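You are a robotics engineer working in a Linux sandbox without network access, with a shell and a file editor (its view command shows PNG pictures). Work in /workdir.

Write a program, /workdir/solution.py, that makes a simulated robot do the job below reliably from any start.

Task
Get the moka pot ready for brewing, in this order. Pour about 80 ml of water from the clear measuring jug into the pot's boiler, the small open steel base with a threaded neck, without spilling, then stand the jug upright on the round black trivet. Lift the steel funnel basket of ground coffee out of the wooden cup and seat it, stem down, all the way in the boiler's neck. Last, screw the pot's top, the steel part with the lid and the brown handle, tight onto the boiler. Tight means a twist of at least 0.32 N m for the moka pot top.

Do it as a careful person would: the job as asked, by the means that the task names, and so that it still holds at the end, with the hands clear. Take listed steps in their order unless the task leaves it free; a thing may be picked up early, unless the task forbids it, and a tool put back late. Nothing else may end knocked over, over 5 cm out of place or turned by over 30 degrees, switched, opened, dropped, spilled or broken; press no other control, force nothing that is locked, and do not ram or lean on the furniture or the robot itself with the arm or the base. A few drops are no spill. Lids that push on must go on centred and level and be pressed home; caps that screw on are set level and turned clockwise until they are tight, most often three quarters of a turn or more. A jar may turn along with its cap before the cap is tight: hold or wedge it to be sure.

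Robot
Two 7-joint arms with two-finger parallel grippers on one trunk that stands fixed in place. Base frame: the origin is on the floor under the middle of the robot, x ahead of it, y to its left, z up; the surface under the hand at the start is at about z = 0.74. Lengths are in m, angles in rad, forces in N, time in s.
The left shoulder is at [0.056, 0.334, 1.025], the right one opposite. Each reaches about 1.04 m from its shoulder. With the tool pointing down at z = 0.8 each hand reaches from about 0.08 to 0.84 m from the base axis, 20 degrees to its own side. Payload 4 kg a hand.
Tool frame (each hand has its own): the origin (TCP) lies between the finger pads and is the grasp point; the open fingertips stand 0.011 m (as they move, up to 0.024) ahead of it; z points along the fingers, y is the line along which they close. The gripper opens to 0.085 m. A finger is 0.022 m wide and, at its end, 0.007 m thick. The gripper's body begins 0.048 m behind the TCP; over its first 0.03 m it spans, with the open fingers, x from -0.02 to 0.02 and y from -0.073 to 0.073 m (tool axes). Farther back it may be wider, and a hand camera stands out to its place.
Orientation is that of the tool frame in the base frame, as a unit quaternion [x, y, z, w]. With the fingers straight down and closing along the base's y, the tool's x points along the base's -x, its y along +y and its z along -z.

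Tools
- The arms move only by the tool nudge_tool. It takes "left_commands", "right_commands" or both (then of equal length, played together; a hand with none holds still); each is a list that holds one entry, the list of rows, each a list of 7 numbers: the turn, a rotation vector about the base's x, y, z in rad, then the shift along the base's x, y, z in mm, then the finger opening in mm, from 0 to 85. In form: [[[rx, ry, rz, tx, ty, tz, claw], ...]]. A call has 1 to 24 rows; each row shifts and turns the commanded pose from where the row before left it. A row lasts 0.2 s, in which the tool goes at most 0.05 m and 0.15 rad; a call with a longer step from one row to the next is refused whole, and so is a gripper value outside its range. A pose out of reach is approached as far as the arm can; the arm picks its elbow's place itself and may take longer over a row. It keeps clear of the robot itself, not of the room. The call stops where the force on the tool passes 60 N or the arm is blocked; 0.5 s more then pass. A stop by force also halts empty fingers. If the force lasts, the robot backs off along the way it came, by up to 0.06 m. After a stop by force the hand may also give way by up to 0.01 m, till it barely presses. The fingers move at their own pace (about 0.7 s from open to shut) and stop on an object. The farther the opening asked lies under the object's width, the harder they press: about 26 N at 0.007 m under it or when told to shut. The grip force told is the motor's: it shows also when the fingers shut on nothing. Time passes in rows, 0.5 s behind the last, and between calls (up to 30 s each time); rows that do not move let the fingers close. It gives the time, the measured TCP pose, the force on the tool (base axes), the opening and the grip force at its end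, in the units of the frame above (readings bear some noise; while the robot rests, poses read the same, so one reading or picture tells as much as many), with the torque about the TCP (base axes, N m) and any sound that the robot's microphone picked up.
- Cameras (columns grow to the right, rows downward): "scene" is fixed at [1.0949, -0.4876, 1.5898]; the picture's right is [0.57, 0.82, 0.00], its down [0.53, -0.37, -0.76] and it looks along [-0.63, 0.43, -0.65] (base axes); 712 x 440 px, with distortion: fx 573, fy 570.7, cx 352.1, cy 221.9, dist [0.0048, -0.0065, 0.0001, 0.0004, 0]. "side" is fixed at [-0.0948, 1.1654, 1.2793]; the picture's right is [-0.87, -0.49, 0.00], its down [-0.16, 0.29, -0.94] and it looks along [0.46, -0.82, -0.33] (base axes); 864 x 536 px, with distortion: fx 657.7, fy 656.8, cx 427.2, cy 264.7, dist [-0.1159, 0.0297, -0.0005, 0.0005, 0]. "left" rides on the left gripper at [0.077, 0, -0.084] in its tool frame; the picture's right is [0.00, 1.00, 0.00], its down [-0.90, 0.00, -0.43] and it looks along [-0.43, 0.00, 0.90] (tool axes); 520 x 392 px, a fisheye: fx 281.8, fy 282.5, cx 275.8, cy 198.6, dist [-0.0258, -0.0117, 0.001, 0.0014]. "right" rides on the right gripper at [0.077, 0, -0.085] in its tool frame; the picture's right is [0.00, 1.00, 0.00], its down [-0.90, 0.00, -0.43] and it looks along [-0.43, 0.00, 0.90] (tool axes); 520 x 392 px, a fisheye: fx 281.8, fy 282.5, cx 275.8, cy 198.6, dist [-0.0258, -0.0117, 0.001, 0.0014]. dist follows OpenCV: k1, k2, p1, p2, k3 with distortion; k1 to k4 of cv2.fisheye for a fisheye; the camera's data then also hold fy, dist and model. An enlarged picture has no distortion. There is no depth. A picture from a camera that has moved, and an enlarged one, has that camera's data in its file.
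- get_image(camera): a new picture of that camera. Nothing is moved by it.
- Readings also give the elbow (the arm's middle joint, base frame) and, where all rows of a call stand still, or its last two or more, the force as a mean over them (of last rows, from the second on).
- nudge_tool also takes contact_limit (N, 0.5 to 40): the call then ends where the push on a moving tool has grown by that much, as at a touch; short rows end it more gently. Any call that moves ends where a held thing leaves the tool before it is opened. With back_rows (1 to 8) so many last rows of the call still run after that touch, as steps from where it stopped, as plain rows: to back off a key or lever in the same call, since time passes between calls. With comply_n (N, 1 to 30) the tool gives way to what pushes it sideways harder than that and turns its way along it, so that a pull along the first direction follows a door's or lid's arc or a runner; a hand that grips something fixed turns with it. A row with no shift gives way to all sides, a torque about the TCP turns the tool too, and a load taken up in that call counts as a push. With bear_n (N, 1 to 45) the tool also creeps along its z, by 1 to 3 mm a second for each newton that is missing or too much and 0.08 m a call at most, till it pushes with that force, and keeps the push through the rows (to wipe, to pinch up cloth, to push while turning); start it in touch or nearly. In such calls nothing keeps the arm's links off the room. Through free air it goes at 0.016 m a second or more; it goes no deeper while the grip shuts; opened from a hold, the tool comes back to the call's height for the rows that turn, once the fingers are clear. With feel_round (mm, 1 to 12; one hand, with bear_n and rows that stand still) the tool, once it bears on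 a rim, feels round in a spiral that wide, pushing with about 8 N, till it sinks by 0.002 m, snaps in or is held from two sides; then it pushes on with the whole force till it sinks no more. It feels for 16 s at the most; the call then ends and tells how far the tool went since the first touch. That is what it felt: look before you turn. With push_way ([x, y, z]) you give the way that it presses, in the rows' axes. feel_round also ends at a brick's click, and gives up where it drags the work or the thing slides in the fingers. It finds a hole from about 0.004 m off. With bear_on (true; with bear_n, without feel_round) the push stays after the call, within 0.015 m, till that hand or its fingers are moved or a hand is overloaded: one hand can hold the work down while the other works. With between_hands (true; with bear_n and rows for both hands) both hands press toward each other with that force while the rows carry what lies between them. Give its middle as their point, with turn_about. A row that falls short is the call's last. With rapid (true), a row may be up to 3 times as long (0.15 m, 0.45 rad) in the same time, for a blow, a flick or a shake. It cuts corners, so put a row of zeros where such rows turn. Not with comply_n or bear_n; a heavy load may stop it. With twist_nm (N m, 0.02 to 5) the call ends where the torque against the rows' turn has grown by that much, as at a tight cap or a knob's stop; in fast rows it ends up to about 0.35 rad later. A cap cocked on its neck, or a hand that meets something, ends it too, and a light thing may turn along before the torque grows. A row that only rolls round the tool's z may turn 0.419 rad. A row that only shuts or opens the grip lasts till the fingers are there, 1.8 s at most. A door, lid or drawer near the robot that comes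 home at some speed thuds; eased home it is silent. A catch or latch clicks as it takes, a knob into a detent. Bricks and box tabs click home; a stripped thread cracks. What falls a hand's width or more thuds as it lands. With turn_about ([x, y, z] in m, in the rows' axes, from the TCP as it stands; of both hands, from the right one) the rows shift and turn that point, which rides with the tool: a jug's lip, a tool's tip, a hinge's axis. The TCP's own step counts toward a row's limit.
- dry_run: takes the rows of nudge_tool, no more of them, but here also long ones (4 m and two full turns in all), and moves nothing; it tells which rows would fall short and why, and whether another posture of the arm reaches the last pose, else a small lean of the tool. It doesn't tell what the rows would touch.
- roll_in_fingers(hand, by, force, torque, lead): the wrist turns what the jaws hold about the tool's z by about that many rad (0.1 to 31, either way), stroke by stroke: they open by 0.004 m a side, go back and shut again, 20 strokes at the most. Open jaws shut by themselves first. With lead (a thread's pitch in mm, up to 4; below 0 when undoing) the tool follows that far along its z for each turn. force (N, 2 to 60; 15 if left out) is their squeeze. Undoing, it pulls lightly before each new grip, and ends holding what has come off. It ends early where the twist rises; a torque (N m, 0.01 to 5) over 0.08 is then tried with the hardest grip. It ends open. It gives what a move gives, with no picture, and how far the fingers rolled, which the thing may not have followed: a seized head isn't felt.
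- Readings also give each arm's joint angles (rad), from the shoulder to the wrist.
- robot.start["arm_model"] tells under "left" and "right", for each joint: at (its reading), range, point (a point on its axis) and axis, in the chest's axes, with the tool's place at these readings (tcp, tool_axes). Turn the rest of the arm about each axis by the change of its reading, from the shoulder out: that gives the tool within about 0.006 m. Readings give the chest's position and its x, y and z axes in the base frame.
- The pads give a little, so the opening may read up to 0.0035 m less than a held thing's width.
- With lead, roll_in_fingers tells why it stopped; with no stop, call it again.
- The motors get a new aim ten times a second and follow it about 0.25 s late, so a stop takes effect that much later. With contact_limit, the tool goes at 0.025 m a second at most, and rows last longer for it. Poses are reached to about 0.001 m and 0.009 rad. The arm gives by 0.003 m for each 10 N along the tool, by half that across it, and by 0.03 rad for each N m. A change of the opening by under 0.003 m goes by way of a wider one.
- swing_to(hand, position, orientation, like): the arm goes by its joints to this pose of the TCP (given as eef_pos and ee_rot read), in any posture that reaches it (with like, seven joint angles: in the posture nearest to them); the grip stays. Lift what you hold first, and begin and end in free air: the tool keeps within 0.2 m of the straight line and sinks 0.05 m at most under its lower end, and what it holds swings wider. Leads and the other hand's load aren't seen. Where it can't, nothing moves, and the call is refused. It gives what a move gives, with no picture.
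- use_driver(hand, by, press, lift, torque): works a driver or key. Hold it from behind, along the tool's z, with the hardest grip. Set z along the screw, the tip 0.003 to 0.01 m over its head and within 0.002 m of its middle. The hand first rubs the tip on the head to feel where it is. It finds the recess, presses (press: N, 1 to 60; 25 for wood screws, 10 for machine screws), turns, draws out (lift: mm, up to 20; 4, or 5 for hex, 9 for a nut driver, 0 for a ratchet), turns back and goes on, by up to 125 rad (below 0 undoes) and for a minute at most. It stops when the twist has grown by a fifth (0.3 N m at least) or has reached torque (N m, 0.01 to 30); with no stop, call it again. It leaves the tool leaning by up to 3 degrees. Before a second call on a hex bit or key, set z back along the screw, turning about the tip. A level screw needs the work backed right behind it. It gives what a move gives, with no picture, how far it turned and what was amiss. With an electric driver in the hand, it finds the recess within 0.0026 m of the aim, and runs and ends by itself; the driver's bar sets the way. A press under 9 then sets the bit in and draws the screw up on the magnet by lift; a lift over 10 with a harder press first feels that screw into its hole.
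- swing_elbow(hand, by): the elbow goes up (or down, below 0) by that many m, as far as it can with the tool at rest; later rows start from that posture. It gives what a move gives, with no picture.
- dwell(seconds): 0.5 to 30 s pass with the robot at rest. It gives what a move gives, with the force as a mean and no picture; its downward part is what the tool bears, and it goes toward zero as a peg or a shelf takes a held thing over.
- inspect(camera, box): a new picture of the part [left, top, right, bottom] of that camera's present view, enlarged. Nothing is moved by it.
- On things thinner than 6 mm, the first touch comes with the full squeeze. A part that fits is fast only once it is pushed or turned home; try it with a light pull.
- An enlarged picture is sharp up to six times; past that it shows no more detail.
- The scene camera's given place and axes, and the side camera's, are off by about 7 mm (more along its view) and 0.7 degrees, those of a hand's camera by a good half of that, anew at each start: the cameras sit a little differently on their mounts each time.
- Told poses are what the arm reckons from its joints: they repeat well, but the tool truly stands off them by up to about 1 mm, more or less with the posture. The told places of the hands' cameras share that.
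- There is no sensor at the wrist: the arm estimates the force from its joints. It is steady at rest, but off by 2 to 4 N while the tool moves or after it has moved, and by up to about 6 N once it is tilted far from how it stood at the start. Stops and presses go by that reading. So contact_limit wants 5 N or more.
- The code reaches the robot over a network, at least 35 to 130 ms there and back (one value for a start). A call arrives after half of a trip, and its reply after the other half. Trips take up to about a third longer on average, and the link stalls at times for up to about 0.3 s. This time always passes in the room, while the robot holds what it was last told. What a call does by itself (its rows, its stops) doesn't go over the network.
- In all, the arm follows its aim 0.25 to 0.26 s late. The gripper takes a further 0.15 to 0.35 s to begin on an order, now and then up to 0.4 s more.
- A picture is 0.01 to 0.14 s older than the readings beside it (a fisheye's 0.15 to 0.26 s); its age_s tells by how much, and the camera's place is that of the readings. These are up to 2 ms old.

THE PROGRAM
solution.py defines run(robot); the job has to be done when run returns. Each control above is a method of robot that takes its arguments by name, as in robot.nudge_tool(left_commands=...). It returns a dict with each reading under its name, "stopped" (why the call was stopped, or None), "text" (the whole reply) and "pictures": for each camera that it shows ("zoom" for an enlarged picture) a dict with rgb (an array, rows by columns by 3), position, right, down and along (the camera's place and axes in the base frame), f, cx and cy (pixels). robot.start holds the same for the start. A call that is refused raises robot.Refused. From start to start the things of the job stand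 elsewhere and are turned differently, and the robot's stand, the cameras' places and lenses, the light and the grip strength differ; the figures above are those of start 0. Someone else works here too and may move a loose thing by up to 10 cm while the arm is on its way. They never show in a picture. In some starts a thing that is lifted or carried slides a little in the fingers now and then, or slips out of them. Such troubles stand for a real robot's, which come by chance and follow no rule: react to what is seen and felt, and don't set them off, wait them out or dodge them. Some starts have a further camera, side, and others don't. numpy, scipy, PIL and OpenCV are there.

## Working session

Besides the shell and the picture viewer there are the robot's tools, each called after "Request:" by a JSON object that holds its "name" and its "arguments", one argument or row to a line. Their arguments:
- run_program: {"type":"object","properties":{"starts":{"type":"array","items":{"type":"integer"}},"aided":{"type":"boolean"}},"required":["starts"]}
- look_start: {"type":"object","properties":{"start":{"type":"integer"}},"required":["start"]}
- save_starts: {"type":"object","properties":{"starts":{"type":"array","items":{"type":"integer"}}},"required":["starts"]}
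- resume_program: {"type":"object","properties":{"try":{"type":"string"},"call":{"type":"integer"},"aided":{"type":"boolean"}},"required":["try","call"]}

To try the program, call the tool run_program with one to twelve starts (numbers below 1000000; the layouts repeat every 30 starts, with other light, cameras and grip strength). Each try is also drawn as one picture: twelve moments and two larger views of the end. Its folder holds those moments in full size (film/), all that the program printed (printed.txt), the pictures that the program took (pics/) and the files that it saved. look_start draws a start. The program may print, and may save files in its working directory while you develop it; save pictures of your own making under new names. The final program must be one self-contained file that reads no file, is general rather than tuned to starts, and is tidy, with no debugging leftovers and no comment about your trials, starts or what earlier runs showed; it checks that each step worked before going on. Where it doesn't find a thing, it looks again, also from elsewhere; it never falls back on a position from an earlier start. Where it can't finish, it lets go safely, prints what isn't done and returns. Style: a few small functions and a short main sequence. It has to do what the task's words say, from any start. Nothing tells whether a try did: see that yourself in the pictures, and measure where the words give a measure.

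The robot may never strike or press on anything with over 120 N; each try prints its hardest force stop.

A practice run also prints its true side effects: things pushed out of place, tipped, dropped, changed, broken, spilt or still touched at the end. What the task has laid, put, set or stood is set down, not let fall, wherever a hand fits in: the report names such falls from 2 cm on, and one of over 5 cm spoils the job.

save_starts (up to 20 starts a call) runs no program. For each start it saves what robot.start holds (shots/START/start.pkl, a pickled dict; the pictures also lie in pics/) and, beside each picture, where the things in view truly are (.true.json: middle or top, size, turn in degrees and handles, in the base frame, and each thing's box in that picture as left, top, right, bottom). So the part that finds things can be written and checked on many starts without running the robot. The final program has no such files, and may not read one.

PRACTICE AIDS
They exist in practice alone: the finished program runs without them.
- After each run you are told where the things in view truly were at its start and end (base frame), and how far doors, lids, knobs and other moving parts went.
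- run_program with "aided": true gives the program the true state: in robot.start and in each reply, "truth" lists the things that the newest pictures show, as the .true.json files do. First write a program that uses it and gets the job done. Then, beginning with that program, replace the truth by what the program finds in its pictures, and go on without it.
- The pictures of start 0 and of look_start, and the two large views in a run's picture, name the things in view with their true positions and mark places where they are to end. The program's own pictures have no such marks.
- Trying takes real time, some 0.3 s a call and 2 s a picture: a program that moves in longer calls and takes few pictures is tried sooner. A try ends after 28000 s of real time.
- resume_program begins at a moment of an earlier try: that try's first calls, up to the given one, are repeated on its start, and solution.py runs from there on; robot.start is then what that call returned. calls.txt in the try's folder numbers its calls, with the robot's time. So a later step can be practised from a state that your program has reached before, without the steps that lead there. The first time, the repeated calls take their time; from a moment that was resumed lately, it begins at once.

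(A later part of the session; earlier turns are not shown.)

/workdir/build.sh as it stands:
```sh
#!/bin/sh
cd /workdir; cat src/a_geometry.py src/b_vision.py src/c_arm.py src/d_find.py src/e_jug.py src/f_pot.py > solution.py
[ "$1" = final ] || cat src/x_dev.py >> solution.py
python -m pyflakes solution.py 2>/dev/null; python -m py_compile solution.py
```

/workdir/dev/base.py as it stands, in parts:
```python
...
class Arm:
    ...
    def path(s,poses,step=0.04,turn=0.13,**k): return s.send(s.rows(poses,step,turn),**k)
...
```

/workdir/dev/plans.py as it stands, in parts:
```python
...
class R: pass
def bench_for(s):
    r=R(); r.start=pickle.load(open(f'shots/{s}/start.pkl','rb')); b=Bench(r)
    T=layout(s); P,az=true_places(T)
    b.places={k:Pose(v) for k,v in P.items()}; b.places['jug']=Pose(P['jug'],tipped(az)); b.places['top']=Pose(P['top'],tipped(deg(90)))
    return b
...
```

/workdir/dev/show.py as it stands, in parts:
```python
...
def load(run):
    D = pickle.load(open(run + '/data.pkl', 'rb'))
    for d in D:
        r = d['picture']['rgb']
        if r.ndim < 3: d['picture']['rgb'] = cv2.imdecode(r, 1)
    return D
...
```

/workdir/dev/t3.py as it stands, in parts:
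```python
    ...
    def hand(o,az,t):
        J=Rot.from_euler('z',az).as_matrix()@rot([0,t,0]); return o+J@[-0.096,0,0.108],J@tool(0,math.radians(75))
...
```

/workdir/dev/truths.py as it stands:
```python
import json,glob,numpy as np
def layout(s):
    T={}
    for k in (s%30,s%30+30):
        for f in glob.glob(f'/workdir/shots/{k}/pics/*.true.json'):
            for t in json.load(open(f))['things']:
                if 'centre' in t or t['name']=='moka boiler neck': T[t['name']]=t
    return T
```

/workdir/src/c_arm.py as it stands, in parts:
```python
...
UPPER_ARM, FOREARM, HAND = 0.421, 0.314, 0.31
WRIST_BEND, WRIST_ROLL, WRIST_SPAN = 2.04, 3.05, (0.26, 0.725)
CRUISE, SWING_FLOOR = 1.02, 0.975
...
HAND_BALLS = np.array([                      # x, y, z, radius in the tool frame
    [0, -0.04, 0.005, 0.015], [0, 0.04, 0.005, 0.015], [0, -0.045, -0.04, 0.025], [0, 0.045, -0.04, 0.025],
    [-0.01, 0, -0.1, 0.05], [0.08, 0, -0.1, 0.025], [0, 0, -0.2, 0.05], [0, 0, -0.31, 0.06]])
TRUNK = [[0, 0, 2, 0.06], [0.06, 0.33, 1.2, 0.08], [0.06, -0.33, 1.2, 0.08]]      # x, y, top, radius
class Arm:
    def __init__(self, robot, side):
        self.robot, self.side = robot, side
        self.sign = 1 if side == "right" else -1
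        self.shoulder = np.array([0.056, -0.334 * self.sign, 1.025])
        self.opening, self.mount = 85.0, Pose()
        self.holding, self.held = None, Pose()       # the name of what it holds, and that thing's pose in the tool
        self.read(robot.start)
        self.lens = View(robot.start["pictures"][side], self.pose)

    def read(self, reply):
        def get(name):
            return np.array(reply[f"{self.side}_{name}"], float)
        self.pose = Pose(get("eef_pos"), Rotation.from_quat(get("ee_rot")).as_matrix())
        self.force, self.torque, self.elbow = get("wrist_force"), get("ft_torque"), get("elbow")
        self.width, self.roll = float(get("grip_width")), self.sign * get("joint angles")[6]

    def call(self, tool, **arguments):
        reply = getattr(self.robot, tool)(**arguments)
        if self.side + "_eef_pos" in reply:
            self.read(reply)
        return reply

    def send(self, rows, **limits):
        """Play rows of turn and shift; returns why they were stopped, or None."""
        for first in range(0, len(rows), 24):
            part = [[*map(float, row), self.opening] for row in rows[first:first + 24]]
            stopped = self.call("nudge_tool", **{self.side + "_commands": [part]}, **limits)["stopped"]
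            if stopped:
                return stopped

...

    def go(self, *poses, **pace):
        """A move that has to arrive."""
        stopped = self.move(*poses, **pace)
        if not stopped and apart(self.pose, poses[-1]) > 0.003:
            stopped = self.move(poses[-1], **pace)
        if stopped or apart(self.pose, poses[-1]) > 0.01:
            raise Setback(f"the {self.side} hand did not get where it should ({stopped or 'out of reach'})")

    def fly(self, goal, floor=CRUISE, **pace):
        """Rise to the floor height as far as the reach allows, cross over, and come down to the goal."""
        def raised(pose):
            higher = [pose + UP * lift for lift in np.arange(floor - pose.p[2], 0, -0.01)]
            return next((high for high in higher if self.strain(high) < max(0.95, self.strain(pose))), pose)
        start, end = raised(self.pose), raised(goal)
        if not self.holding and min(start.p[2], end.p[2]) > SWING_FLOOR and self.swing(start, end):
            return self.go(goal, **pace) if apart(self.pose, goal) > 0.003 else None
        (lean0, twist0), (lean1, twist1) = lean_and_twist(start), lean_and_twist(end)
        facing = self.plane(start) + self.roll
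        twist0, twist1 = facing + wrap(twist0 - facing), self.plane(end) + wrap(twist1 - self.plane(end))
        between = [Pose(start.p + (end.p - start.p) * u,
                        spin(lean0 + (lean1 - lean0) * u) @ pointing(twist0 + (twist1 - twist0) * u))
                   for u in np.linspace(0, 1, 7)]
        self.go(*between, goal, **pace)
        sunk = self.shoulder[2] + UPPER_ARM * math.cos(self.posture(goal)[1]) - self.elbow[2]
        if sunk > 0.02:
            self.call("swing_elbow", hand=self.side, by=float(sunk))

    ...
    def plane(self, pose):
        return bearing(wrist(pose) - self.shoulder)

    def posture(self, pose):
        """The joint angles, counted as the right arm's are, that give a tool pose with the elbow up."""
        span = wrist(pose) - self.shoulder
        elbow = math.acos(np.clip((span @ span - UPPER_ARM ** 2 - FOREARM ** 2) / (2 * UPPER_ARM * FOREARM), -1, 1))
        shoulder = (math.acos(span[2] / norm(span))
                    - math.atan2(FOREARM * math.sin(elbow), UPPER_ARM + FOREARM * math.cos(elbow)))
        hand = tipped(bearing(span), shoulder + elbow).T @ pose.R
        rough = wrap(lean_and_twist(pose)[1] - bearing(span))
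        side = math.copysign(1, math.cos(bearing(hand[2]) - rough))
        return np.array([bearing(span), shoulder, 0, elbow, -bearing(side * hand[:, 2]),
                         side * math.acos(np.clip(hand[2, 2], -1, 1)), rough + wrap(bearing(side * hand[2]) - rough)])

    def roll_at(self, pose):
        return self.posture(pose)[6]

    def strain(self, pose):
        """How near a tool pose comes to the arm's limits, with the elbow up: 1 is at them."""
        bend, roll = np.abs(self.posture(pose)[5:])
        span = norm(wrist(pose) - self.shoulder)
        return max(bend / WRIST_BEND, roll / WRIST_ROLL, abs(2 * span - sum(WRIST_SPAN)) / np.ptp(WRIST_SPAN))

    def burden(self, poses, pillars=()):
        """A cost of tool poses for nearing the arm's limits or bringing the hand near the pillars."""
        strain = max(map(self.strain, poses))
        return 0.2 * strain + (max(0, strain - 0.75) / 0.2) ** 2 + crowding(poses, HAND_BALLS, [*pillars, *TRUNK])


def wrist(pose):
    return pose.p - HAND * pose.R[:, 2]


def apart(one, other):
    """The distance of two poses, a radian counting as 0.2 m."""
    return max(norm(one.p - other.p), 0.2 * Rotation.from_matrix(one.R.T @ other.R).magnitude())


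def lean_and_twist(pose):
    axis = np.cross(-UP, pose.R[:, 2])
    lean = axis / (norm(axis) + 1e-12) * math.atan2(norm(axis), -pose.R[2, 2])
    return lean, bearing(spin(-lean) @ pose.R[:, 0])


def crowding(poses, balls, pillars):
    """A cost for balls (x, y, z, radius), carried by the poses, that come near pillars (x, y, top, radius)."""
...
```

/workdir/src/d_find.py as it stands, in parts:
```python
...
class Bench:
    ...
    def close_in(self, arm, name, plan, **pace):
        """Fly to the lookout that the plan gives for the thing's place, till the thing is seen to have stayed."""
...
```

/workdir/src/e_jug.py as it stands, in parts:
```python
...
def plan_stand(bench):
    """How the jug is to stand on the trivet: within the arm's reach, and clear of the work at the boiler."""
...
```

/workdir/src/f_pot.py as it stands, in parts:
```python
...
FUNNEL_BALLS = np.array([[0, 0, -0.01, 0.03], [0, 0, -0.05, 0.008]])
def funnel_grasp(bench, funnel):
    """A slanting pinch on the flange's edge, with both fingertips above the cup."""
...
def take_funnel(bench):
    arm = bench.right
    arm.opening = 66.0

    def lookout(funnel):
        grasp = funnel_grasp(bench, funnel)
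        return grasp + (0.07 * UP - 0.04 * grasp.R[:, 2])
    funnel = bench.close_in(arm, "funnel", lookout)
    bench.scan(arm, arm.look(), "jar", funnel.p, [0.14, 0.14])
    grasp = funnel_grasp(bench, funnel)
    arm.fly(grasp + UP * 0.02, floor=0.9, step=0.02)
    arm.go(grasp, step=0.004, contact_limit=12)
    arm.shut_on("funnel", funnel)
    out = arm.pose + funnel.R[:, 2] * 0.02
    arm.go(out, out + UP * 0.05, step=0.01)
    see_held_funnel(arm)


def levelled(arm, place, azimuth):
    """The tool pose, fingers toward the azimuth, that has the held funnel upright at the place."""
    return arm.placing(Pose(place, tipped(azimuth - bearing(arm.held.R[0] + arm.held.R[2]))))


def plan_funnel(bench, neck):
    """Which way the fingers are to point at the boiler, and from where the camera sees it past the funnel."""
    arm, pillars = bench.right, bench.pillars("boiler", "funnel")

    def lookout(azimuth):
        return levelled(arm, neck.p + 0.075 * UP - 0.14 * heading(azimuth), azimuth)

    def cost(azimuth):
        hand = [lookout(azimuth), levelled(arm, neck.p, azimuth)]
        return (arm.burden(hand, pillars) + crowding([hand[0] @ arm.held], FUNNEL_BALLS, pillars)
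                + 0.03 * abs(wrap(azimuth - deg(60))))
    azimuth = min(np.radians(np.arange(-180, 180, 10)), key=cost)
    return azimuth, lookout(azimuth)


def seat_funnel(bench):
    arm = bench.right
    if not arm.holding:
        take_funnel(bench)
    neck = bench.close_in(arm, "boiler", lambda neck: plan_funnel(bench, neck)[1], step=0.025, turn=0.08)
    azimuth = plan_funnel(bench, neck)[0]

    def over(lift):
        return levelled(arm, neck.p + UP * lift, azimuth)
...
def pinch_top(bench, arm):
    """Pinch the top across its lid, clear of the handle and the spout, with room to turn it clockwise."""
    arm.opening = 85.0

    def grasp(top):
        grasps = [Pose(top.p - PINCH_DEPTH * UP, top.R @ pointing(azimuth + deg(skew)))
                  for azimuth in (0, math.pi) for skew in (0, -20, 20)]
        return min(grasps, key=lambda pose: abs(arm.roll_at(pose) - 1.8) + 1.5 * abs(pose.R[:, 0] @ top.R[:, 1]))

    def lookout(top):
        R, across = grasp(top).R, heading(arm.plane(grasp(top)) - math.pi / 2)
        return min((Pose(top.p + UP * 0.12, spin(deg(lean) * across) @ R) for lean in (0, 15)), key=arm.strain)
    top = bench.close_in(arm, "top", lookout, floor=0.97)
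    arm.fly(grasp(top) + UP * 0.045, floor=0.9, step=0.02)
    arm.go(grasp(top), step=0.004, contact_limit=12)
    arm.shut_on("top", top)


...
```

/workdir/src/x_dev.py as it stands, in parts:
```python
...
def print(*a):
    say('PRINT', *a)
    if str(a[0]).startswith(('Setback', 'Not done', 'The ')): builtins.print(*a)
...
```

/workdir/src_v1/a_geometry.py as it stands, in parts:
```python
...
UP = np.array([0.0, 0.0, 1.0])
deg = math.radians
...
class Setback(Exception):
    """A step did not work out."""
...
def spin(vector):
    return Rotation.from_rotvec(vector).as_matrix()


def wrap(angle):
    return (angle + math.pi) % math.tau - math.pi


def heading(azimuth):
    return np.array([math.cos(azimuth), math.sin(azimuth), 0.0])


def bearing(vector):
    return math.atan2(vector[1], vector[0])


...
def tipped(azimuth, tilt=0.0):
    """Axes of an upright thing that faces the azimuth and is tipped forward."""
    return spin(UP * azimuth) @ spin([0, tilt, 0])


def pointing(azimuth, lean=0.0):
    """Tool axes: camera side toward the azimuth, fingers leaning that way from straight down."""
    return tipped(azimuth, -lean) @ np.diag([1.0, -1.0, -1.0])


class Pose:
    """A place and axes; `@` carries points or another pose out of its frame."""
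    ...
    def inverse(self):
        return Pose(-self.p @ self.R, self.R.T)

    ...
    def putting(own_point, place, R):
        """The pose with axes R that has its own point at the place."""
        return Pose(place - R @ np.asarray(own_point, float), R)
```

```bash
cd /workdir; python - <<'EOF'
p='src/c_arm.py'; s=open(p).read()
old=s[s.index("    def send(self"):s.index("    def go(self")]
new='''    def commands(self, rows):
        return {self.side + "_commands": [[[*map(float, row), self.opening] for row in rows]]}

    def send(self, rows, **limits):
        """Play rows of turn and shift; returns why they were stopped, or None."""
        for first in range(0, len(rows), 24):
            stopped = self.call("nudge_tool", **self.commands(rows[first:first + 24]), **limits)["stopped"]
            if stopped:
                return stopped

    def move(self, *poses, step=0.04, turn=0.13, **limits):
        """Go through the poses and settle; returns why the move was stopped, or None."""
        return self.send(rows_through([self.pose, *poses], step, turn) + [np.zeros(6)], **limits)

'''
s=s.replace(old,new)
s=s.replace('''        if stopped or apart(self.pose, poses[-1]) > 0.01:
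            raise Setback(f"the {self.side} hand did not get where it should ({stopped or 'out of reach'})")
''','''        if stopped or apart(self.pose, poses[-1]) > 0.01:
            self.give_up(poses[-1], stopped or "out of reach")

    def give_up(self, goal, why):
        self.failed.append(goal)
        raise Setback(f"the {self.side} hand does not get where it should ({why})")

    def has_failed(self, goal):
        return any(apart(goal, other) < 0.06 for other in self.failed)
''')
s=s.replace('''        self.go(*between, goal, **pace)
        sunk''','''        trial = self.commands(rows_through([self.pose, *between, goal], 1, 1))
        if not self.has_failed(goal) and "fall short" in self.call("dry_run", **trial)["text"]:
            self.give_up(goal, "the way is out of reach")
        self.go(*between, goal, **pace)
        sunk''')
s=s.replace('''        self.opening, self.mount = 85.0, Pose()
''','''        self.opening, self.mount, self.failed = 85.0, Pose(), []
''')
s=s.replace('''        bend, roll = np.abs(self.posture(pose)[5:])
        span = norm(wrist(pose) - self.shoulder)
        return max(bend / WRIST_BEND, roll / WRIST_ROLL, abs(2 * span - sum(WRIST_SPAN)) / np.ptp(WRIST_SPAN))
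''','''        plane, *_, bend, roll = self.posture(pose)
        span = norm(wrist(pose) - self.shoulder)
        return max(self.sign * plane / INWARD, abs(bend) / WRIST_BEND, abs(roll) / WRIST_ROLL,
                   abs(2 * span - sum(WRIST_SPAN)) / np.ptp(WRIST_SPAN))
''')
s=s.replace('''        return 0.2 * strain + (max(0, strain - 0.75) / 0.2) ** 2 + crowding(poses, HAND_BALLS, [*pillars, *TRUNK])
''','''        return (0.2 * strain + (max(0, strain - 0.75) / 0.2) ** 2 + 1.5 * any(map(self.has_failed, poses))
                + crowding(poses, HAND_BALLS, [*pillars, *TRUNK]))
''')
s=s.replace("WRIST_BEND, WRIST_ROLL, WRIST_SPAN = 2.04, 3.05, (0.26, 0.725)","INWARD, WRIST_BEND, WRIST_ROLL, WRIST_SPAN = 1.65, 2.04, 3.05, (0.26, 0.725)")
s=s.replace('''def lean_and_twist(pose):''','''def rows_through(poses, step, turn):
    rows = []
    for last, pose in zip(poses, poses[1:]):
        shift, rotation = pose.p - last.p, Rotation.from_matrix(pose.R @ last.R.T).as_rotvec()
        count = max(1, math.ceil(max(norm(shift) / step, norm(rotation) / turn)))
        rows += [np.r_[rotation, shift * 1000] / count] * count
    return rows


def lean_and_twist(pose):''')
open(p,'w').write(s)

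p='src/f_pot.py'; s=open(p).read()
old=s[s.index("def plan_funnel"):s.index("def seat_funnel")]
new='''def plan_funnel(bench, neck):
    """Which way the fingers are to point at the boiler, and from where the camera sees it past the funnel."""
    arm, pillars = bench.right, bench.pillars("boiler", "funnel")

    def cost(plan):
        azimuth, lookout = plan
        return (arm.burden([lookout, levelled(arm, neck.p, azimuth)], pillars) + 0.03 * abs(wrap(azimuth - deg(60)))
                + crowding([lookout @ arm.held], FUNNEL_BALLS, pillars) + 4 * norm(lookout.R[:, 1] @ (lookout.p - neck.p)))
    return min(((azimuth, levelled(arm, neck.p + tipped(azimuth) @ [-back, aside, 0.075], azimuth))
                for azimuth in np.radians(np.arange(-30, 180, 10))
                for back, aside in ((0.13, 0), (0.08, -0.1), (0.08, 0.1))), key=cost)


'''
s=s.replace(old,new)
open(p,'w').write(s)
EOF
cat > dev/t1.py <<'EOF'
import sys; sys.path.insert(0,'dev')
from plans import *
for s in range(30):
    b=bench_for(s); arm=b.right; neck=b.places['boiler']
    if 'trivet' in b.places: b.places['jug']=plan_stand(b)
    f=Pose(b.places['funnel'].p, spin(deg(12)*heading(deg(35+90))))
    g=funnel_grasp(b,f); arm.held=g.inverse()@f
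    lean=math.degrees(math.acos(-arm.held.R[2,2]))
    az,look=plan_funnel(b,neck); seat=levelled(arm,neck.p,az)
    print(s,'funnel',f.p[:2],'lean %.0f az %.0f'%(lean,math.degrees(bearing(g.R[:,2]))),'cost %.2f'%arm.burden([g,g+UP*.07],b.pillars('funnel')),'| neck',neck.p[:2],'az %.0f'%math.degrees(az),'aside %.2f'%(look.R[:,1]@(look.p-neck.p)),'cost %.2f'%arm.burden([look,seat],b.pillars('boiler','funnel')),arm.posture(g).round(1)[4:],arm.posture(look).round(1),arm.posture(seat).round(1)[4:])
EOF
python dev/t1.py
```

```text
0 funnel [0.847 0.107] lean 69 az 56 cost 0.65 | neck [0.455 0.238] az 80 aside -0.00 cost 0.12 [-1.3  0.6  1.6] [ 0.4  0.8  0.   2.2  1.  -1.1 -0.1] [ 0.8 -1.  -0.2]
1 funnel [0.797 0.057] lean 69 az 56 cost 0.58 | neck [ 0.352 -0.206] az -10 aside -0.00 cost 7.72 [-1.6  0.6  2. ] [ 2.1  0.8  0.   2.5  0.9  1.1 -3.3] [-1.4 -1.2 -0.9]
2 funnel [0.847 0.107] lean 69 az 56 cost 0.65 | neck [0.536 0.125] az 90 aside -0.00 cost 1.05 [-1.3  0.6  1.6] [ 0.1  0.9  0.   1.7 -1.4  1.2  2.6] [-1.7  1.1  2.7]
3 funnel [0.747 0.157] lean 69 az 56 cost 0.57 | neck [0.396 0.152] az 90 aside -0.00 cost 0.13 [ 1.3 -0.5 -1.1] [ 0.2  0.8  0.   2.2  1.5 -1.2 -0.1] [ 1.1 -1.2 -0.1]
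4 funnel [0.747 0.107] lean 69 az 56 cost 0.58 | neck [0.318 0.076] az 100 aside 0.10 cost 1.00 [ 1.3 -0.5 -1. ] [ 0.1  0.9  0.   1.9 -1.4  1.2  2.8] [ 1.4 -1.2  0.1]
5 funnel [0.747 0.057] lean 69 az 49 cost 0.96 | neck [0.425 0.004] az -20 aside 0.00 cost 1.74 [ 1.  -0.5 -0.7] [ 1.6  0.9  0.   1.7  1.   1.4 -2.7] [ 1.3  1.3 -2.9]
6 funnel [0.797 0.107] lean 69 az 56 cost 0.58 | neck [ 0.38  -0.088] az 120 aside -0.00 cost 1.05 [-1.6  0.5  1.9] [-0.2  1.   0.   1.4 -0.8  1.7  2.7] [-0.9  1.4  2.9]
7 funnel [0.797 0.057] lean 69 az 56 cost 0.58 | neck [ 0.313 -0.031] az 130 aside -0.00 cost 1.73 [-1.6  0.6  2. ] [-0.1  1.   0.   1.5 -0.8  1.6  2.7] [-1.   1.4  2.9]
8 funnel [0.747 0.157] lean 69 az 56 cost 0.57 | neck [ 0.308 -0.032] az 130 aside 0.00 cost 1.23 [ 1.3 -0.5 -1.1] [-0.1  1.   0.   1.5 -0.8  1.6  2.7] [-1.   1.3  2.9]
9 funnel [0.797 0.057] lean 69 az 56 cost 0.58 | neck [ 0.356 -0.008] az 120 aside -0.00 cost 1.39 [-1.6  0.6  2. ] [-0.1  1.   0.   1.6 -0.9  1.6  2.7] [-1.1  1.3  2.9]
10 funnel [0.747 0.057] lean 69 az 49 cost 0.96 | neck [ 0.272 -0.081] az 140 aside 0.00 cost 3.20 [ 1.  -0.5 -0.7] [-0.   1.   0.   1.5 -0.6  1.7  2.8] [-0.8  1.4  2.9]
11 funnel [0.797 0.107] lean 69 az 56 cost 0.58 | neck [0.319 0.105] az 150 aside -0.10 cost 0.66 [-1.6  0.5  1.9] [ 0.3  1.   0.   1.4 -0.8  1.7  2.6] [-0.9  1.6  2.6]
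12 funnel [0.847 0.107] lean 69 az 56 cost 0.65 | neck [0.367 0.095] az 80 aside 0.10 cost 0.22 [-1.3  0.6  1.6] [ 0.1  0.8  0.   2.2  1.3 -1.2 -0.1] [ 0.9 -1.4  0.2]
13 funnel [0.847 0.157] lean 69 az 49 cost 1.12 | neck [0.397 0.044] az 120 aside -0.00 cost 0.71 [-1.3  0.4  1.4] [ 0.   1.   0.   1.4 -0.9  1.6  2.6] [-1.2  1.4  2.7]
14 funnel [0.797 0.157] lean 69 az 56 cost 0.59 | neck [0.393 0.107] az 110 aside -0.00 cost 0.93 [-1.5  0.5  1.8] [ 0.1  0.9  0.   1.7 -1.2  1.4  2.7] [-1.4  1.2  2.8]
15 funnel [0.847 0.107] lean 69 az 56 cost 0.65 | neck [ 0.378 -0.079] az 130 aside -0.00 cost 0.85 [-1.3  0.6  1.6] [-0.1  1.1  0.   1.2 -0.7  1.8  2.6] [-0.8  1.5  2.8]
16 funnel [0.847 0.107] lean 69 az 56 cost 0.65 | neck [0.541 0.062] az 70 aside -0.00 cost 0.13 [-1.3  0.6  1.6] [-0.   0.8  0.   2.2  1.3 -1.2 -0.1] [ 1.  -1.1 -0.1]
17 funnel [0.797 0.057] lean 69 az 56 cost 0.58 | neck [ 0.436 -0.107] az -30 aside -0.10 cost 1.70 [-1.6  0.6  2. ] [ 1.4  1.   0.   1.6  1.1  1.4 -2.6] [ 1.3  1.2 -3. ]
18 funnel [0.797 0.057] lean 69 az 56 cost 0.58 | neck [ 0.305 -0.15 ] az 140 aside -0.00 cost 1.29 [-1.6  0.6  2. ] [-0.2  1.1  0.   1.3 -0.5  1.9  2.8] [-0.6  1.5  2.9]
19 funnel [0.797 0.057] lean 69 az 56 cost 0.58 | neck [ 0.411 -0.056] az -30 aside -0.00 cost 1.47 [-1.6  0.6  2. ] [ 1.6  0.9  0.   1.7  0.9  1.5 -2.7] [ 1.2  1.3 -2.9]
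20 funnel [0.797 0.107] lean 69 az 56 cost 0.58 | neck [ 0.414 -0.015] az 90 aside -0.00 cost 1.34 [-1.6  0.5  1.9] [-0.3  0.8  0.   2.1 -1.2  1.3  2.9] [ 1.5 -1.2  0. ]
21 funnel [0.797 0.057] lean 69 az 56 cost 0.58 | neck [ 0.366 -0.065] az 120 aside -0.00 cost 1.15 [-1.6  0.6  2. ] [-0.2  1.   0.   1.5 -0.8  1.6  2.7] [-1.   1.4  2.9]
22 funnel [0.797 0.157] lean 69 az 56 cost 0.59 | neck [0.348 0.196] az 90 aside -0.00 cost 0.20 [-1.5  0.5  1.8] [ 0.3  0.8  0.   2.3  1.2 -1.2 -0. ] [ 0.9 -1.2 -0. ]
23 funnel [0.847 0.107] lean 69 az 56 cost 0.65 | neck [0.396 0.039] az 120 aside -0.00 cost 0.73 [-1.3  0.6  1.6] [-0.   1.   0.   1.4 -0.9  1.6  2.6] [-1.2  1.4  2.7]
24 funnel [0.797 0.107] lean 69 az 56 cost 0.58 | neck [0.44  0.156] az 80 aside -0.00 cost 0.15 [-1.6  0.5  1.9] [ 0.2  0.8  0.   2.3  1.2 -1.2 -0. ] [ 0.9 -1.2 -0.1]
25 funnel [0.797 0.057] lean 69 az 56 cost 0.58 | neck [ 0.437 -0.11 ] az 100 aside -0.00 cost 1.25 [-1.6  0.6  2. ] [-0.4  0.9  0.   1.7 -0.9  1.5  2.7] [-1.2  1.3  2.9]
26 funnel [0.747 0.157] lean 69 az 56 cost 0.57 | neck [0.299 0.104] az 90 aside 0.10 cost 0.39 [ 1.3 -0.5 -1.1] [ 0.2  0.8  0.   2.2  1.5 -1.2 -0.1] [ 1.  -1.4  0.3]
27 funnel [0.797 0.157] lean 69 az 56 cost 0.59 | neck [ 0.382 -0.105] az 130 aside -0.00 cost 0.87 [-1.5  0.5  1.8] [-0.2  1.1  0.   1.2 -0.7  1.9  2.6] [-0.8  1.5  2.8]
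28 funnel [0.797 0.107] lean 69 az 56 cost 0.58 | neck [0.418 0.183] az 90 aside -0.00 cost 0.11 [-1.6  0.5  1.9] [ 0.2  0.8  0.   2.1  1.4 -1.2 -0.2] [ 1.1 -1.1 -0.2]
29 funnel [0.847 0.157] lean 69 az 49 cost 1.12 | neck [0.37  0.196] az 120 aside -0.00 cost 0.44 [-1.3  0.4  1.4] [ 0.3  1.   0.   1.5 -1.2  1.4  2.5] [-1.4  1.3  2.6]
```

```bash
cd /workdir; cat > dev/t2.py <<'EOF'
import sys; sys.path.insert(0,'dev')
from plans import *
from show import load
D=load('runs/022_start4'); d=[x for x in D if x['n']==161][0]
print('axis', (Pose(*d['tool'])@Pose(*d['held'])).R[:,2])
for s in (0,1,3,5,13,29):
    b=bench_for(s); arm=b.right
    f=Pose(b.places['funnel'].p, spin(deg(12)*heading(deg(35+90))))
    print(s,f.p, b.places.get('jar').p-f.p if 'jar' in b.places else None)
    for lean in (30,45,57,69):
        out=[]
        for az in np.radians(np.arange(-180,180,6)):
            g=Pose.putting(FLANGE_IN_TOOL, f.p, f.R @ pointing(az, deg(lean)))
            out.append((arm.burden([g,g+UP*.07],b.pillars('funnel'))+(g.R[2,1]/0.08)**2, math.degrees(az), arm.strain(g), arm.strain(g+UP*.07), crowding([g],HAND_BALLS,b.pillars('funnel')), g.R[2,1]))
        print('   ',lean,np.array(min(out)))
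EOF
python dev/t2.py; grep -n "jar" dev/v1.py
```

```text
axis [0.186 0.093 0.978]
0 [0.847 0.107 0.827] [-0.016  0.101  0.044]
    30 [15.894 42.     1.416  1.47   2.548 -0.025]
    45 [ 5.897 42.     1.079  1.124  2.076 -0.025]
    57 [ 2.366 48.     0.888  0.917  1.139 -0.047]
    69 [ 1.365 54.     0.783  0.79   0.452 -0.068]
1 [0.797 0.057 0.827] [-0.016  0.101  0.044]
    30 [ 7.711 42.     1.131  1.189  2.548 -0.025]
    45 [ 2.392 48.     0.833  0.881  1.442 -0.047]
    57 [ 1.502 54.     0.674  0.705  0.645 -0.068]
    69 [ 1.297 54.     0.648  0.577  0.452 -0.068]
3 [0.747 0.157 0.827] [-0.016  0.101  0.044]
    30 [ 8.185 48.     1.171  1.228  1.883 -0.047]
    45 [ 2.389 48.     0.832  0.881  1.442 -0.047]
    57 [ 1.496 54.     0.641  0.673  0.645 -0.068]
    69 [ 1.286 54.     0.467  0.592  0.452 -0.068]
5 [0.747 0.057 0.827] [-0.016  0.101  0.044]
    30 [ 4.297 48.     0.962  1.023  1.883 -0.047]
    45 [ 1.757 54.     0.683  0.733  0.894 -0.068]
    57 [ 1.462 54.     0.493  0.504  0.645 -0.068]
    69 [ 1.297 48.     0.247  0.331  0.889 -0.047]
13 [0.847 0.157 0.827] [-0.016  0.101  0.044]
    30 [19.789 42.     1.518  1.57   2.548 -0.025]
    45 [ 7.965 42.     1.177  1.221  2.076 -0.025]
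    57 [ 3.227 42.     0.939  0.969  1.737 -0.025]
    69 [ 1.465 48.     0.797  0.804  0.889 -0.047]
29 [0.847 0.157 0.827] [-0.016  0.101  0.044]
    30 [19.789 42.     1.518  1.57   2.548 -0.025]
    45 [ 7.965 42.     1.177  1.221  2.076 -0.025]
    57 [ 3.227 42.     0.939  0.969  1.737 -0.025]
    69 [ 1.465 48.     0.797  0.804  0.889 -0.047]
9:     'jar':np.array(T['coffee funnel basket']['centre'])+[-0.011,0.104,0.071]}
12:M={'jug':(match_jug,0.74),'boiler':(match_boiler,0.803),'top':(match_top,0.832),'funnel':(match_funnel,0.827),'trivet':(match_trivet,0.754),'jar':(match_jar,0.871)}
```

```bash
cd /workdir; cat > dev/t2.py <<'EOF'
import sys; sys.path.insert(0,'dev')
from plans import *
for s in (1,10,17):
    b=bench_for(s); arm=b.right; neck=b.places['boiler']; b.places['jug']=plan_stand(b)
    f=Pose(b.places['funnel'].p, spin(deg(12)*heading(deg(27+90))))
    g=funnel_grasp(b,f); arm.held=g.inverse()@f
    print(s,neck.p,b.places['top'].p, math.degrees(math.acos(-arm.held.R[2,2])), math.degrees(bearing(g.R[:,2])))
    pillars=b.pillars('boiler','funnel')
    for az in np.radians(np.arange(80,180,10)):
        seat=levelled(arm,neck.p,az); line='%4.0f seat %s st %.2f crowd %.1f'%(math.degrees(az),arm.posture(seat).round(1),arm.strain(seat),crowding([seat],HAND_BALLS,pillars))
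        for back, aside in ((0.13, 0), (0.08, -0.1), (0.08, 0.1)):
            l=levelled(arm, neck.p + tipped(az) @ [-back, aside, 0.075], az)
            line+=' | %.2f %.1f %.1f'%(arm.strain(l),crowding([l],HAND_BALLS,pillars),crowding([l @ arm.held], FUNNEL_BALLS, pillars))
        print(line)
EOF
python dev/t2.py
```

```text
Traceback (most recent call last):
  File "/workdir/dev/t2.py", line 4, in <module>
    b=bench_for(s); arm=b.right; neck=b.places['boiler']; b.places['jug']=plan_stand(b)
                                                                          ~~~~~~~~~~^^^
  File "<string>", line 826, in plan_stand
KeyError: 'trivet'
```

```bash
cd /workdir; sed -i "s/; b.places\['jug'\]=plan_stand(b)/; b.places['jug']=plan_stand(b) if 'trivet' in b.places else Pose([0.4,0.4,0.75])/" dev/t2.py; python dev/t2.py
```

```text
1 [ 0.352 -0.206  0.803] [ 0.58  -0.2    0.832] 69.00000000000001 50.268807655017675
  80 seat [-0.6  1.1  0.   2.3 -1.2  1.1  3.4] st 1.11 crowd 0.0 | 0.98 0.0 0.0 | 0.94 0.0 0.0 | 1.06 0.0 0.0
  90 seat [-0.5  1.   0.   2.2 -1.1  1.2  3.2] st 1.05 crowd 0.0 | 0.95 0.0 0.0 | 0.91 0.0 0.0 | 1.02 0.0 0.0
 100 seat [-0.5  1.   0.   2.  -0.9  1.2  3.1] st 1.01 crowd 0.0 | 0.93 0.0 0.0 | 0.88 0.0 0.0 | 0.99 0.0 0.0
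 110 seat [-0.4  1.1  0.   1.9 -0.8  1.3  3. ] st 0.98 crowd 0.0 | 0.91 0.0 0.0 | 0.87 0.1 0.0 | 0.97 0.0 0.0
 120 seat [-0.3  1.1  0.   1.8 -0.7  1.4  2.9] st 0.96 crowd 0.0 | 0.90 0.0 0.0 | 0.87 1.1 0.0 | 0.96 0.0 0.0
 130 seat [-0.2  1.1  0.   1.6 -0.6  1.5  2.9] st 0.95 crowd 0.0 | 0.95 0.0 0.0 | 0.93 1.2 0.1 | 0.96 0.0 0.0
 140 seat [-0.1  1.1  0.   1.5 -0.5  1.6  2.9] st 0.94 crowd 0.0 | 1.01 0.0 0.0 | 0.98 3.6 0.0 | 0.96 0.0 0.0
 150 seat [-0.   1.2  0.   1.4 -0.5  1.7  2.9] st 0.95 crowd 0.0 | 1.07 0.1 0.0 | 1.04 3.8 0.0 | 0.96 0.0 0.0
 160 seat [ 0.   1.2  0.   1.3 -0.4  1.8  2.9] st 0.95 crowd 5.5 | 1.14 1.1 0.0 | 1.09 3.8 0.0 | 1.02 0.0 0.0
 170 seat [ 0.1  1.2  0.   1.2 -0.3  1.9  2.9] st 0.96 crowd 15.0 | 1.22 3.8 0.0 | 1.14 3.0 0.0 | 1.07 0.0 0.0
10 [ 0.272 -0.081  0.803] [ 0.53  -0.2    0.832] 69.00000000000001 50.268807655017675
  80 seat [-0.3  1.3  0.   2.7  1.3 -1.3  0.9] st 1.27 crowd 0.0 | 1.15 0.0 0.0 | 1.05 0.0 0.0 | 1.60 0.0 0.0
  90 seat [-0.2  1.2  0.   2.5  1.6 -1.1  0.6] st 1.07 crowd 0.0 | 1.05 0.0 0.0 | 1.00 0.0 0.0 | 1.36 0.0 0.0
 100 seat [-0.2  1.1  0.   2.4  1.8 -1.1  0.3] st 0.87 crowd 0.0 | 1.00 0.0 0.0 | 0.95 0.0 0.0 | 1.12 0.0 0.0
 110 seat [-0.1  1.   0.   2.2 -1.2  1.1  3.3] st 1.08 crowd 0.0 | 0.97 0.0 0.0 | 0.92 0.1 0.0 | 1.04 0.0 0.0
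 120 seat [-0.   1.   0.   2.1 -1.   1.2  3.1] st 1.03 crowd 0.0 | 0.94 0.0 0.0 | 0.89 1.8 0.0 | 1.01 0.0 0.0
 130 seat [ 0.1  1.   0.   1.9 -0.9  1.3  3. ] st 0.99 crowd 0.0 | 0.92 0.0 0.0 | 0.87 2.4 0.0 | 0.98 0.0 0.0
 140 seat [ 0.1  1.1  0.   1.8 -0.8  1.4  2.9] st 0.97 crowd 1.8 | 0.90 1.3 0.0 | 0.85 0.8 0.0 | 0.96 0.0 0.0
 150 seat [ 0.2  1.1  0.   1.7 -0.7  1.5  2.9] st 0.95 crowd 4.7 | 0.91 3.7 0.0 | 0.90 0.0 0.0 | 0.95 0.0 0.0
 160 seat [ 0.3  1.1  0.   1.5 -0.6  1.6  2.9] st 0.94 crowd 4.9 | 0.98 3.8 0.0 | 0.96 0.0 0.0 | 0.95 0.0 0.0
 170 seat [ 0.4  1.2  0.   1.4 -0.5  1.7  2.9] st 0.94 crowd 2.1 | 1.05 1.5 0.0 | 1.02 0.0 0.0 | 0.95 0.7 0.0
17 [ 0.436 -0.107  0.803] [ 0.58  -0.2    0.832] 69.00000000000001 50.268807655017675
  80 seat [-0.2  1.   0.   2.2  1.6 -1.2  0.1] st 0.61 crowd 0.0 | 0.98 0.0 0.0 | 0.90 2.3 9.0 | 1.09 0.0 0.0
  90 seat [-0.2  1.   0.   2.  -1.3  1.2  3.1] st 1.00 crowd 0.0 | 0.93 0.0 0.0 | 0.86 2.3 13.9 | 1.02 0.0 0.0
 100 seat [-0.2  1.1  0.   1.9 -1.2  1.3  2.9] st 0.96 crowd 0.0 | 0.89 0.0 0.0 | 0.83 2.3 13.9 | 0.97 0.0 0.0
 110 seat [-0.1  1.1  0.   1.7 -1.   1.4  2.8] st 0.92 crowd 1.4 | 0.86 1.1 0.0 | 0.82 3.6 10.1 | 0.93 0.0 0.0
 120 seat [-0.1  1.1  0.   1.5 -0.9  1.5  2.7] st 0.90 crowd 5.7 | 0.89 2.3 2.4 | 0.90 3.8 5.7 | 0.91 0.0 0.0
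 130 seat [-0.   1.2  0.   1.3 -0.8  1.6  2.7] st 0.88 crowd 12.6 | 0.98 2.3 8.5 | 0.98 3.5 1.6 | 0.90 0.0 0.0
 140 seat [ 0.1  1.3  0.   1.1 -0.7  1.8  2.7] st 0.87 crowd 16.5 | 1.09 2.3 13.9 | 1.12 1.4 0.1 | 0.95 0.0 0.0
 150 seat [ 0.1  1.3  0.   1.  -0.6  1.9  2.6] st 0.94 crowd 17.5 | 1.22 2.5 13.9 | 1.20 0.1 0.0 | 1.04 0.7 0.0
 160 seat [ 0.2  1.4  0.   0.8 -0.6  2.1  2.6] st 1.01 crowd 15.2 | 1.28 2.3 11.5 | 1.31 0.0 0.0 | 1.14 2.8 0.0
 170 seat [ 0.3  1.5  0.   0.6 -0.5  2.2  2.7] st 1.08 crowd 15.9 | 1.41 2.3 6.4 | 1.39 0.0 0.0 | 1.31 3.8 1.8
```

```bash
cd /workdir; python - <<'EOF'
p='src/c_arm.py'; s=open(p).read()
old=s[s.index("        rough = wrap(lean_and_twist(pose)[1] - bearing(span))"):s.index("    def roll_at")]
new='''        rough = wrap(lean_and_twist(pose)[1] - bearing(span))
        if self.wrist_flipped and pose.R[2, 2] > -0.8:
            side, rough = -1, 0
        else:
            side = math.copysign(1, math.cos(bearing(hand[2]) - rough))
        return np.array([bearing(span), shoulder, 0, elbow, -bearing(side * hand[:, 2]),
                         side * math.acos(np.clip(hand[2, 2], -1, 1)), rough + wrap(bearing(side * hand[2]) - rough)])

'''
s=s.replace(old,new)
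s=s.replace('''        plane, *_, bend, roll = self.posture(pose)
        span = norm(wrist(pose) - self.shoulder)
        return max(self.sign * plane / INWARD, abs(bend) / WRIST_BEND, abs(roll) / WRIST_ROLL,
                   abs(2 * span - sum(WRIST_SPAN)) / np.ptp(WRIST_SPAN))
''','''        joints, span = self.posture(pose), norm(wrist(pose) - self.shoulder)
        return max(self.sign * joints[0] / INWARD, *np.abs(joints[4:]) / WRIST_RANGES,
                   abs(2 * span - sum(WRIST_SPAN)) / np.ptp(WRIST_SPAN))
''')
s=s.replace("INWARD, WRIST_BEND, WRIST_ROLL, WRIST_SPAN = 1.65, 2.04, 3.05, (0.26, 0.725)","INWARD, WRIST_RANGES, WRIST_SPAN = 1.65, (3.05, 2.04, 3.05), (0.26, 0.725)")
s=s.replace('''        self.opening, self.mount, self.failed = 85.0, Pose(), []
''','''        self.opening, self.mount, self.failed = 85.0, Pose(), []
        self.wrist_flipped = False                   # whether slanting poses are to be taken with the wrist bent back
''')
s=s.replace('''        facing = self.plane(start) + self.roll
        twist0, twist1 = facing + wrap(twist0 - facing), self.plane(end) + wrap(twist1 - self.plane(end))
        between = [Pose(start.p + (end.p - start.p) * u,
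                        spin(lean0 + (lean1 - lean0) * u) @ pointing(twist0 + (twist1 - twist0) * u))
                   for u in np.linspace(0, 1, 7)]
''','''        upright = max(norm(lean0), norm(lean1)) < deg(35)
        about = upright * (self.plane(end) + self.roll_at(end) - self.plane(start) - self.roll)
        turn = about + wrap(twist1 - twist0 - about)
        between = [Pose(start.p + (end.p - start.p) * u, spin(lean0 + (lean1 - lean0) * u) @ pointing(twist0 + turn * u))
                   for u in np.linspace(0, 1, 7)]
''')
open(p,'w').write(s)
p='src/f_pot.py'; s=open(p).read()
s=s.replace("    arm.opening = 66.0\n","    arm.opening, arm.wrist_flipped = 66.0, True\n")
s=s.replace("np.radians(np.arange(-30, 180, 10))","np.radians(np.arange(20, 180, 10))")
s=s.replace('''bench.close_in(arm, "top", lookout, floor=0.97)''','''bench.close_in(arm, "top", lookout)''')
open(p,'w').write(s)
EOF
sed -i "s/deg(35+90)/deg(27+90)/; s/b=bench_for(s); arm=b.right;/b=bench_for(s); arm=b.right; b.places['jug']=plan_stand(b) if 'trivet' in b.places else Pose([0.4,0.4,0.75]); arm.wrist_flipped=True;/; /    if 'trivet' in b.places: b.places/d" dev/t1.py; python dev/t1.py
```

```text
0 funnel [0.847 0.107] lean 69 az 50 cost 1.02 | neck [0.455 0.238] az 90 aside -0.00 cost 0.11 [ 1.7 -0.4 -1.5] [ 0.3  0.9  0.   1.9  1.4 -1.1 -0.3] [ 1.1 -1.  -0.3]
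1 funnel [0.797 0.057] lean 69 az 50 cost 0.97 | neck [ 0.352 -0.206] az 80 aside 0.00 cost 0.17 [ 1.3 -0.5 -1. ] [-0.9  0.8  0.   2.1  2.4 -1.3 -0.1] [ 1.9 -1.1  0.2]
2 funnel [0.847 0.107] lean 69 az 50 cost 1.02 | neck [0.536 0.125] az 80 aside 0.00 cost 0.54 [ 1.7 -0.4 -1.5] [ 0.1  0.9  0.   2.   1.4 -1.1 -0.3] [ 1.2 -1.1 -0.3]
3 funnel [0.747 0.157] lean 69 az 50 cost 0.96 | neck [0.396 0.152] az 90 aside -0.00 cost 0.13 [ 1.  -0.4 -0.9] [ 0.2  0.8  0.   2.2  1.5 -1.2 -0.1] [ 1.1 -1.2 -0.1]
4 funnel [0.747 0.107] lean 69 az 50 cost 0.96 | neck [0.318 0.076] az 100 aside -0.00 cost 0.13 [ 1.  -0.5 -0.8] [-0.   0.8  0.   2.2  1.8 -1.2 -0.1] [ 1.4 -1.2  0.1]
5 funnel [0.747 0.057] lean 69 az 50 cost 0.96 | neck [0.425 0.004] az 80 aside -0.00 cost 0.21 [ 1.1 -0.5 -0.8] [-0.3  0.8  0.   2.3  1.7 -1.2  0. ] [ 1.2 -1.3  0.1]
6 funnel [0.797 0.107] lean 69 az 50 cost 0.98 | neck [ 0.38  -0.088] az 90 aside -0.00 cost 0.14 [ 1.3 -0.4 -1.1] [-0.5  0.8  0.   2.1  2.1 -1.3 -0.2] [ 1.7 -1.2  0.1]
7 funnel [0.797 0.057] lean 69 az 50 cost 0.97 | neck [ 0.313 -0.031] az 100 aside 0.00 cost 0.14 [ 1.3 -0.5 -1. ] [-0.4  0.8  0.   2.2  2.1 -1.3 -0.1] [ 1.7 -1.2  0.2]
8 funnel [0.747 0.157] lean 69 az 50 cost 0.96 | neck [ 0.308 -0.032] az 100 aside -0.00 cost 0.15 [ 1.  -0.4 -0.9] [-0.4  0.8  0.   2.2  2.1 -1.3 -0.1] [ 1.7 -1.2  0.2]
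9 funnel [0.797 0.057] lean 69 az 50 cost 0.97 | neck [ 0.356 -0.008] az 100 aside 0.00 cost 0.14 [ 1.3 -0.5 -1. ] [-0.3  0.8  0.   2.1  2.1 -1.3 -0.2] [ 1.7 -1.2  0. ]
10 funnel [0.747 0.057] lean 69 az 50 cost 0.96 | neck [ 0.272 -0.081] az 110 aside -0.00 cost 0.17 [ 1.1 -0.5 -0.8] [-0.4  0.8  0.   2.   2.4 -1.4 -0.2] [ 2.  -1.1  0.1]
11 funnel [0.797 0.107] lean 69 az 50 cost 0.98 | neck [0.319 0.105] az 100 aside 0.00 cost 0.13 [ 1.3 -0.4 -1.1] [ 0.   0.8  0.   2.2  1.7 -1.2 -0.1] [ 1.3 -1.2  0.1]
12 funnel [0.847 0.107] lean 69 az 50 cost 1.02 | neck [0.367 0.095] az 100 aside 0.00 cost 0.12 [ 1.7 -0.4 -1.5] [ 0.   0.8  0.   2.1  1.8 -1.3 -0.2] [ 1.4 -1.2 -0.1]
13 funnel [0.847 0.157] lean 69 az 50 cost 1.11 | neck [0.397 0.044] az 90 aside -0.00 cost 0.13 [ 1.9 -0.4 -1.7] [-0.2  0.8  0.   2.2  1.8 -1.2 -0.1] [ 1.3 -1.2  0. ]
14 funnel [0.797 0.157] lean 69 az 50 cost 0.99 | neck [0.393 0.107] az 100 aside 0.00 cost 0.12 [ 1.4 -0.4 -1.3] [ 0.   0.9  0.   2.   1.8 -1.3 -0.3] [ 1.5 -1.2 -0.2]
15 funnel [0.847 0.107] lean 69 az 50 cost 1.02 | neck [ 0.378 -0.079] az 90 aside -0.00 cost 0.14 [ 1.7 -0.4 -1.5] [-0.5  0.8  0.   2.1  2.1 -1.3 -0.2] [ 1.7 -1.2  0.1]
16 funnel [0.847 0.107] lean 69 az 50 cost 1.02 | neck [0.541 0.062] az 70 aside 0.00 cost 0.13 [ 1.7 -0.4 -1.5] [-0.   0.8  0.   2.2  1.3 -1.2 -0.1] [ 1.  -1.1 -0.1]
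17 funnel [0.797 0.057] lean 69 az 50 cost 0.97 | neck [ 0.436 -0.107] az 80 aside 0.00 cost 0.13 [ 1.3 -0.5 -1. ] [-0.6  0.8  0.   2.1  2.  -1.3 -0.2] [ 1.6 -1.2  0.1]
18 funnel [0.797 0.057] lean 69 az 50 cost 0.97 | neck [ 0.305 -0.15 ] az 100 aside 0.00 cost 0.22 [ 1.3 -0.5 -1. ] [-0.6  0.9  0.   2.   2.4 -1.4 -0.2] [ 2.1 -1.1  0.1]
19 funnel [0.797 0.057] lean 69 az 50 cost 0.97 | neck [ 0.411 -0.056] az 90 aside -0.00 cost 0.13 [ 1.3 -0.5 -1. ] [-0.4  0.8  0.   2.1  2.  -1.3 -0.2] [ 1.6 -1.2  0. ]
20 funnel [0.797 0.107] lean 69 az 50 cost 0.98 | neck [ 0.414 -0.015] az 90 aside -0.00 cost 0.13 [ 1.3 -0.4 -1.1] [-0.3  0.8  0.   2.1  1.9 -1.3 -0.2] [ 1.5 -1.2  0. ]
21 funnel [0.797 0.057] lean 69 az 50 cost 0.97 | neck [ 0.366 -0.065] az 90 aside -0.00 cost 0.14 [ 1.3 -0.5 -1. ] [-0.5  0.8  0.   2.2  2.1 -1.3 -0.1] [ 1.6 -1.2  0.2]
22 funnel [0.797 0.157] lean 69 az 50 cost 0.99 | neck [0.348 0.196] az 100 aside 0.00 cost 0.12 [ 1.4 -0.4 -1.3] [ 0.3  0.8  0.   2.1  1.6 -1.2 -0.2] [ 1.2 -1.1 -0.2]
23 funnel [0.847 0.107] lean 69 az 50 cost 1.02 | neck [0.396 0.039] az 90 aside -0.00 cost 0.13 [ 1.7 -0.4 -1.5] [-0.2  0.8  0.   2.2  1.8 -1.2 -0.1] [ 1.3 -1.2  0.1]
24 funnel [0.797 0.107] lean 69 az 50 cost 0.98 | neck [0.44  0.156] az 90 aside -0.00 cost 0.12 [ 1.3 -0.4 -1.1] [ 0.1  0.8  0.   2.1  1.5 -1.2 -0.3] [ 1.2 -1.1 -0.2]
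25 funnel [0.797 0.057] lean 69 az 50 cost 0.97 | neck [ 0.437 -0.11 ] az 80 aside 0.00 cost 0.13 [ 1.3 -0.5 -1. ] [-0.6  0.8  0.   2.1  2.  -1.3 -0.2] [ 1.6 -1.2  0.1]
26 funnel [0.747 0.157] lean 69 az 50 cost 0.96 | neck [0.299 0.104] az 110 aside -0.00 cost 0.13 [ 1.  -0.4 -0.9] [ 0.1  0.8  0.   2.   1.9 -1.3 -0.2] [ 1.5 -1.2 -0.1]
27 funnel [0.797 0.157] lean 69 az 50 cost 0.99 | neck [ 0.382 -0.105] az 90 aside -0.00 cost 0.14 [ 1.4 -0.4 -1.3] [-0.6  0.8  0.   2.1  2.2 -1.3 -0.2] [ 1.8 -1.2  0.1]
28 funnel [0.797 0.107] lean 69 az 50 cost 0.98 | neck [0.418 0.183] az 90 aside -0.00 cost 0.11 [ 1.3 -0.4 -1.1] [ 0.2  0.8  0.   2.1  1.4 -1.2 -0.2] [ 1.1 -1.1 -0.2]
29 funnel [0.847 0.157] lean 69 az 50 cost 1.11 | neck [0.37  0.196] az 100 aside 0.00 cost 0.12 [ 1.9 -0.4 -1.7] [ 0.3  0.9  0.   2.   1.6 -1.2 -0.3] [ 1.3 -1.1 -0.2]
```

```bash
cd /workdir; python - <<'EOF'
p='src/f_pot.py'; s=open(p).read()
old=s[s.index("def plan_funnel"):s.index("def seat_funnel")]
new='''def plan_funnel(bench, neck):
    """Which way the fingers are to point at the boiler, and from where the camera sees it past the funnel."""
    arm, pillars = bench.right, bench.pillars("boiler", "funnel")

    def lookout(azimuth):
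        return levelled(arm, neck.p + 0.075 * UP - 0.13 * heading(azimuth), azimuth)

    def cost(azimuth):
        hand = [lookout(azimuth), levelled(arm, neck.p, azimuth)]
        return arm.burden(hand, pillars) + crowding([hand[0] @ arm.held], FUNNEL_BALLS, pillars) + 0.03 * azimuth
    azimuth = min(np.radians(np.arange(30, 180, 10)), key=cost)
    return azimuth, lookout(azimuth)


'''
s=s.replace(old,new)
open(p,'w').write(s)
EOF
./build.sh
```

```text
(no output)
```

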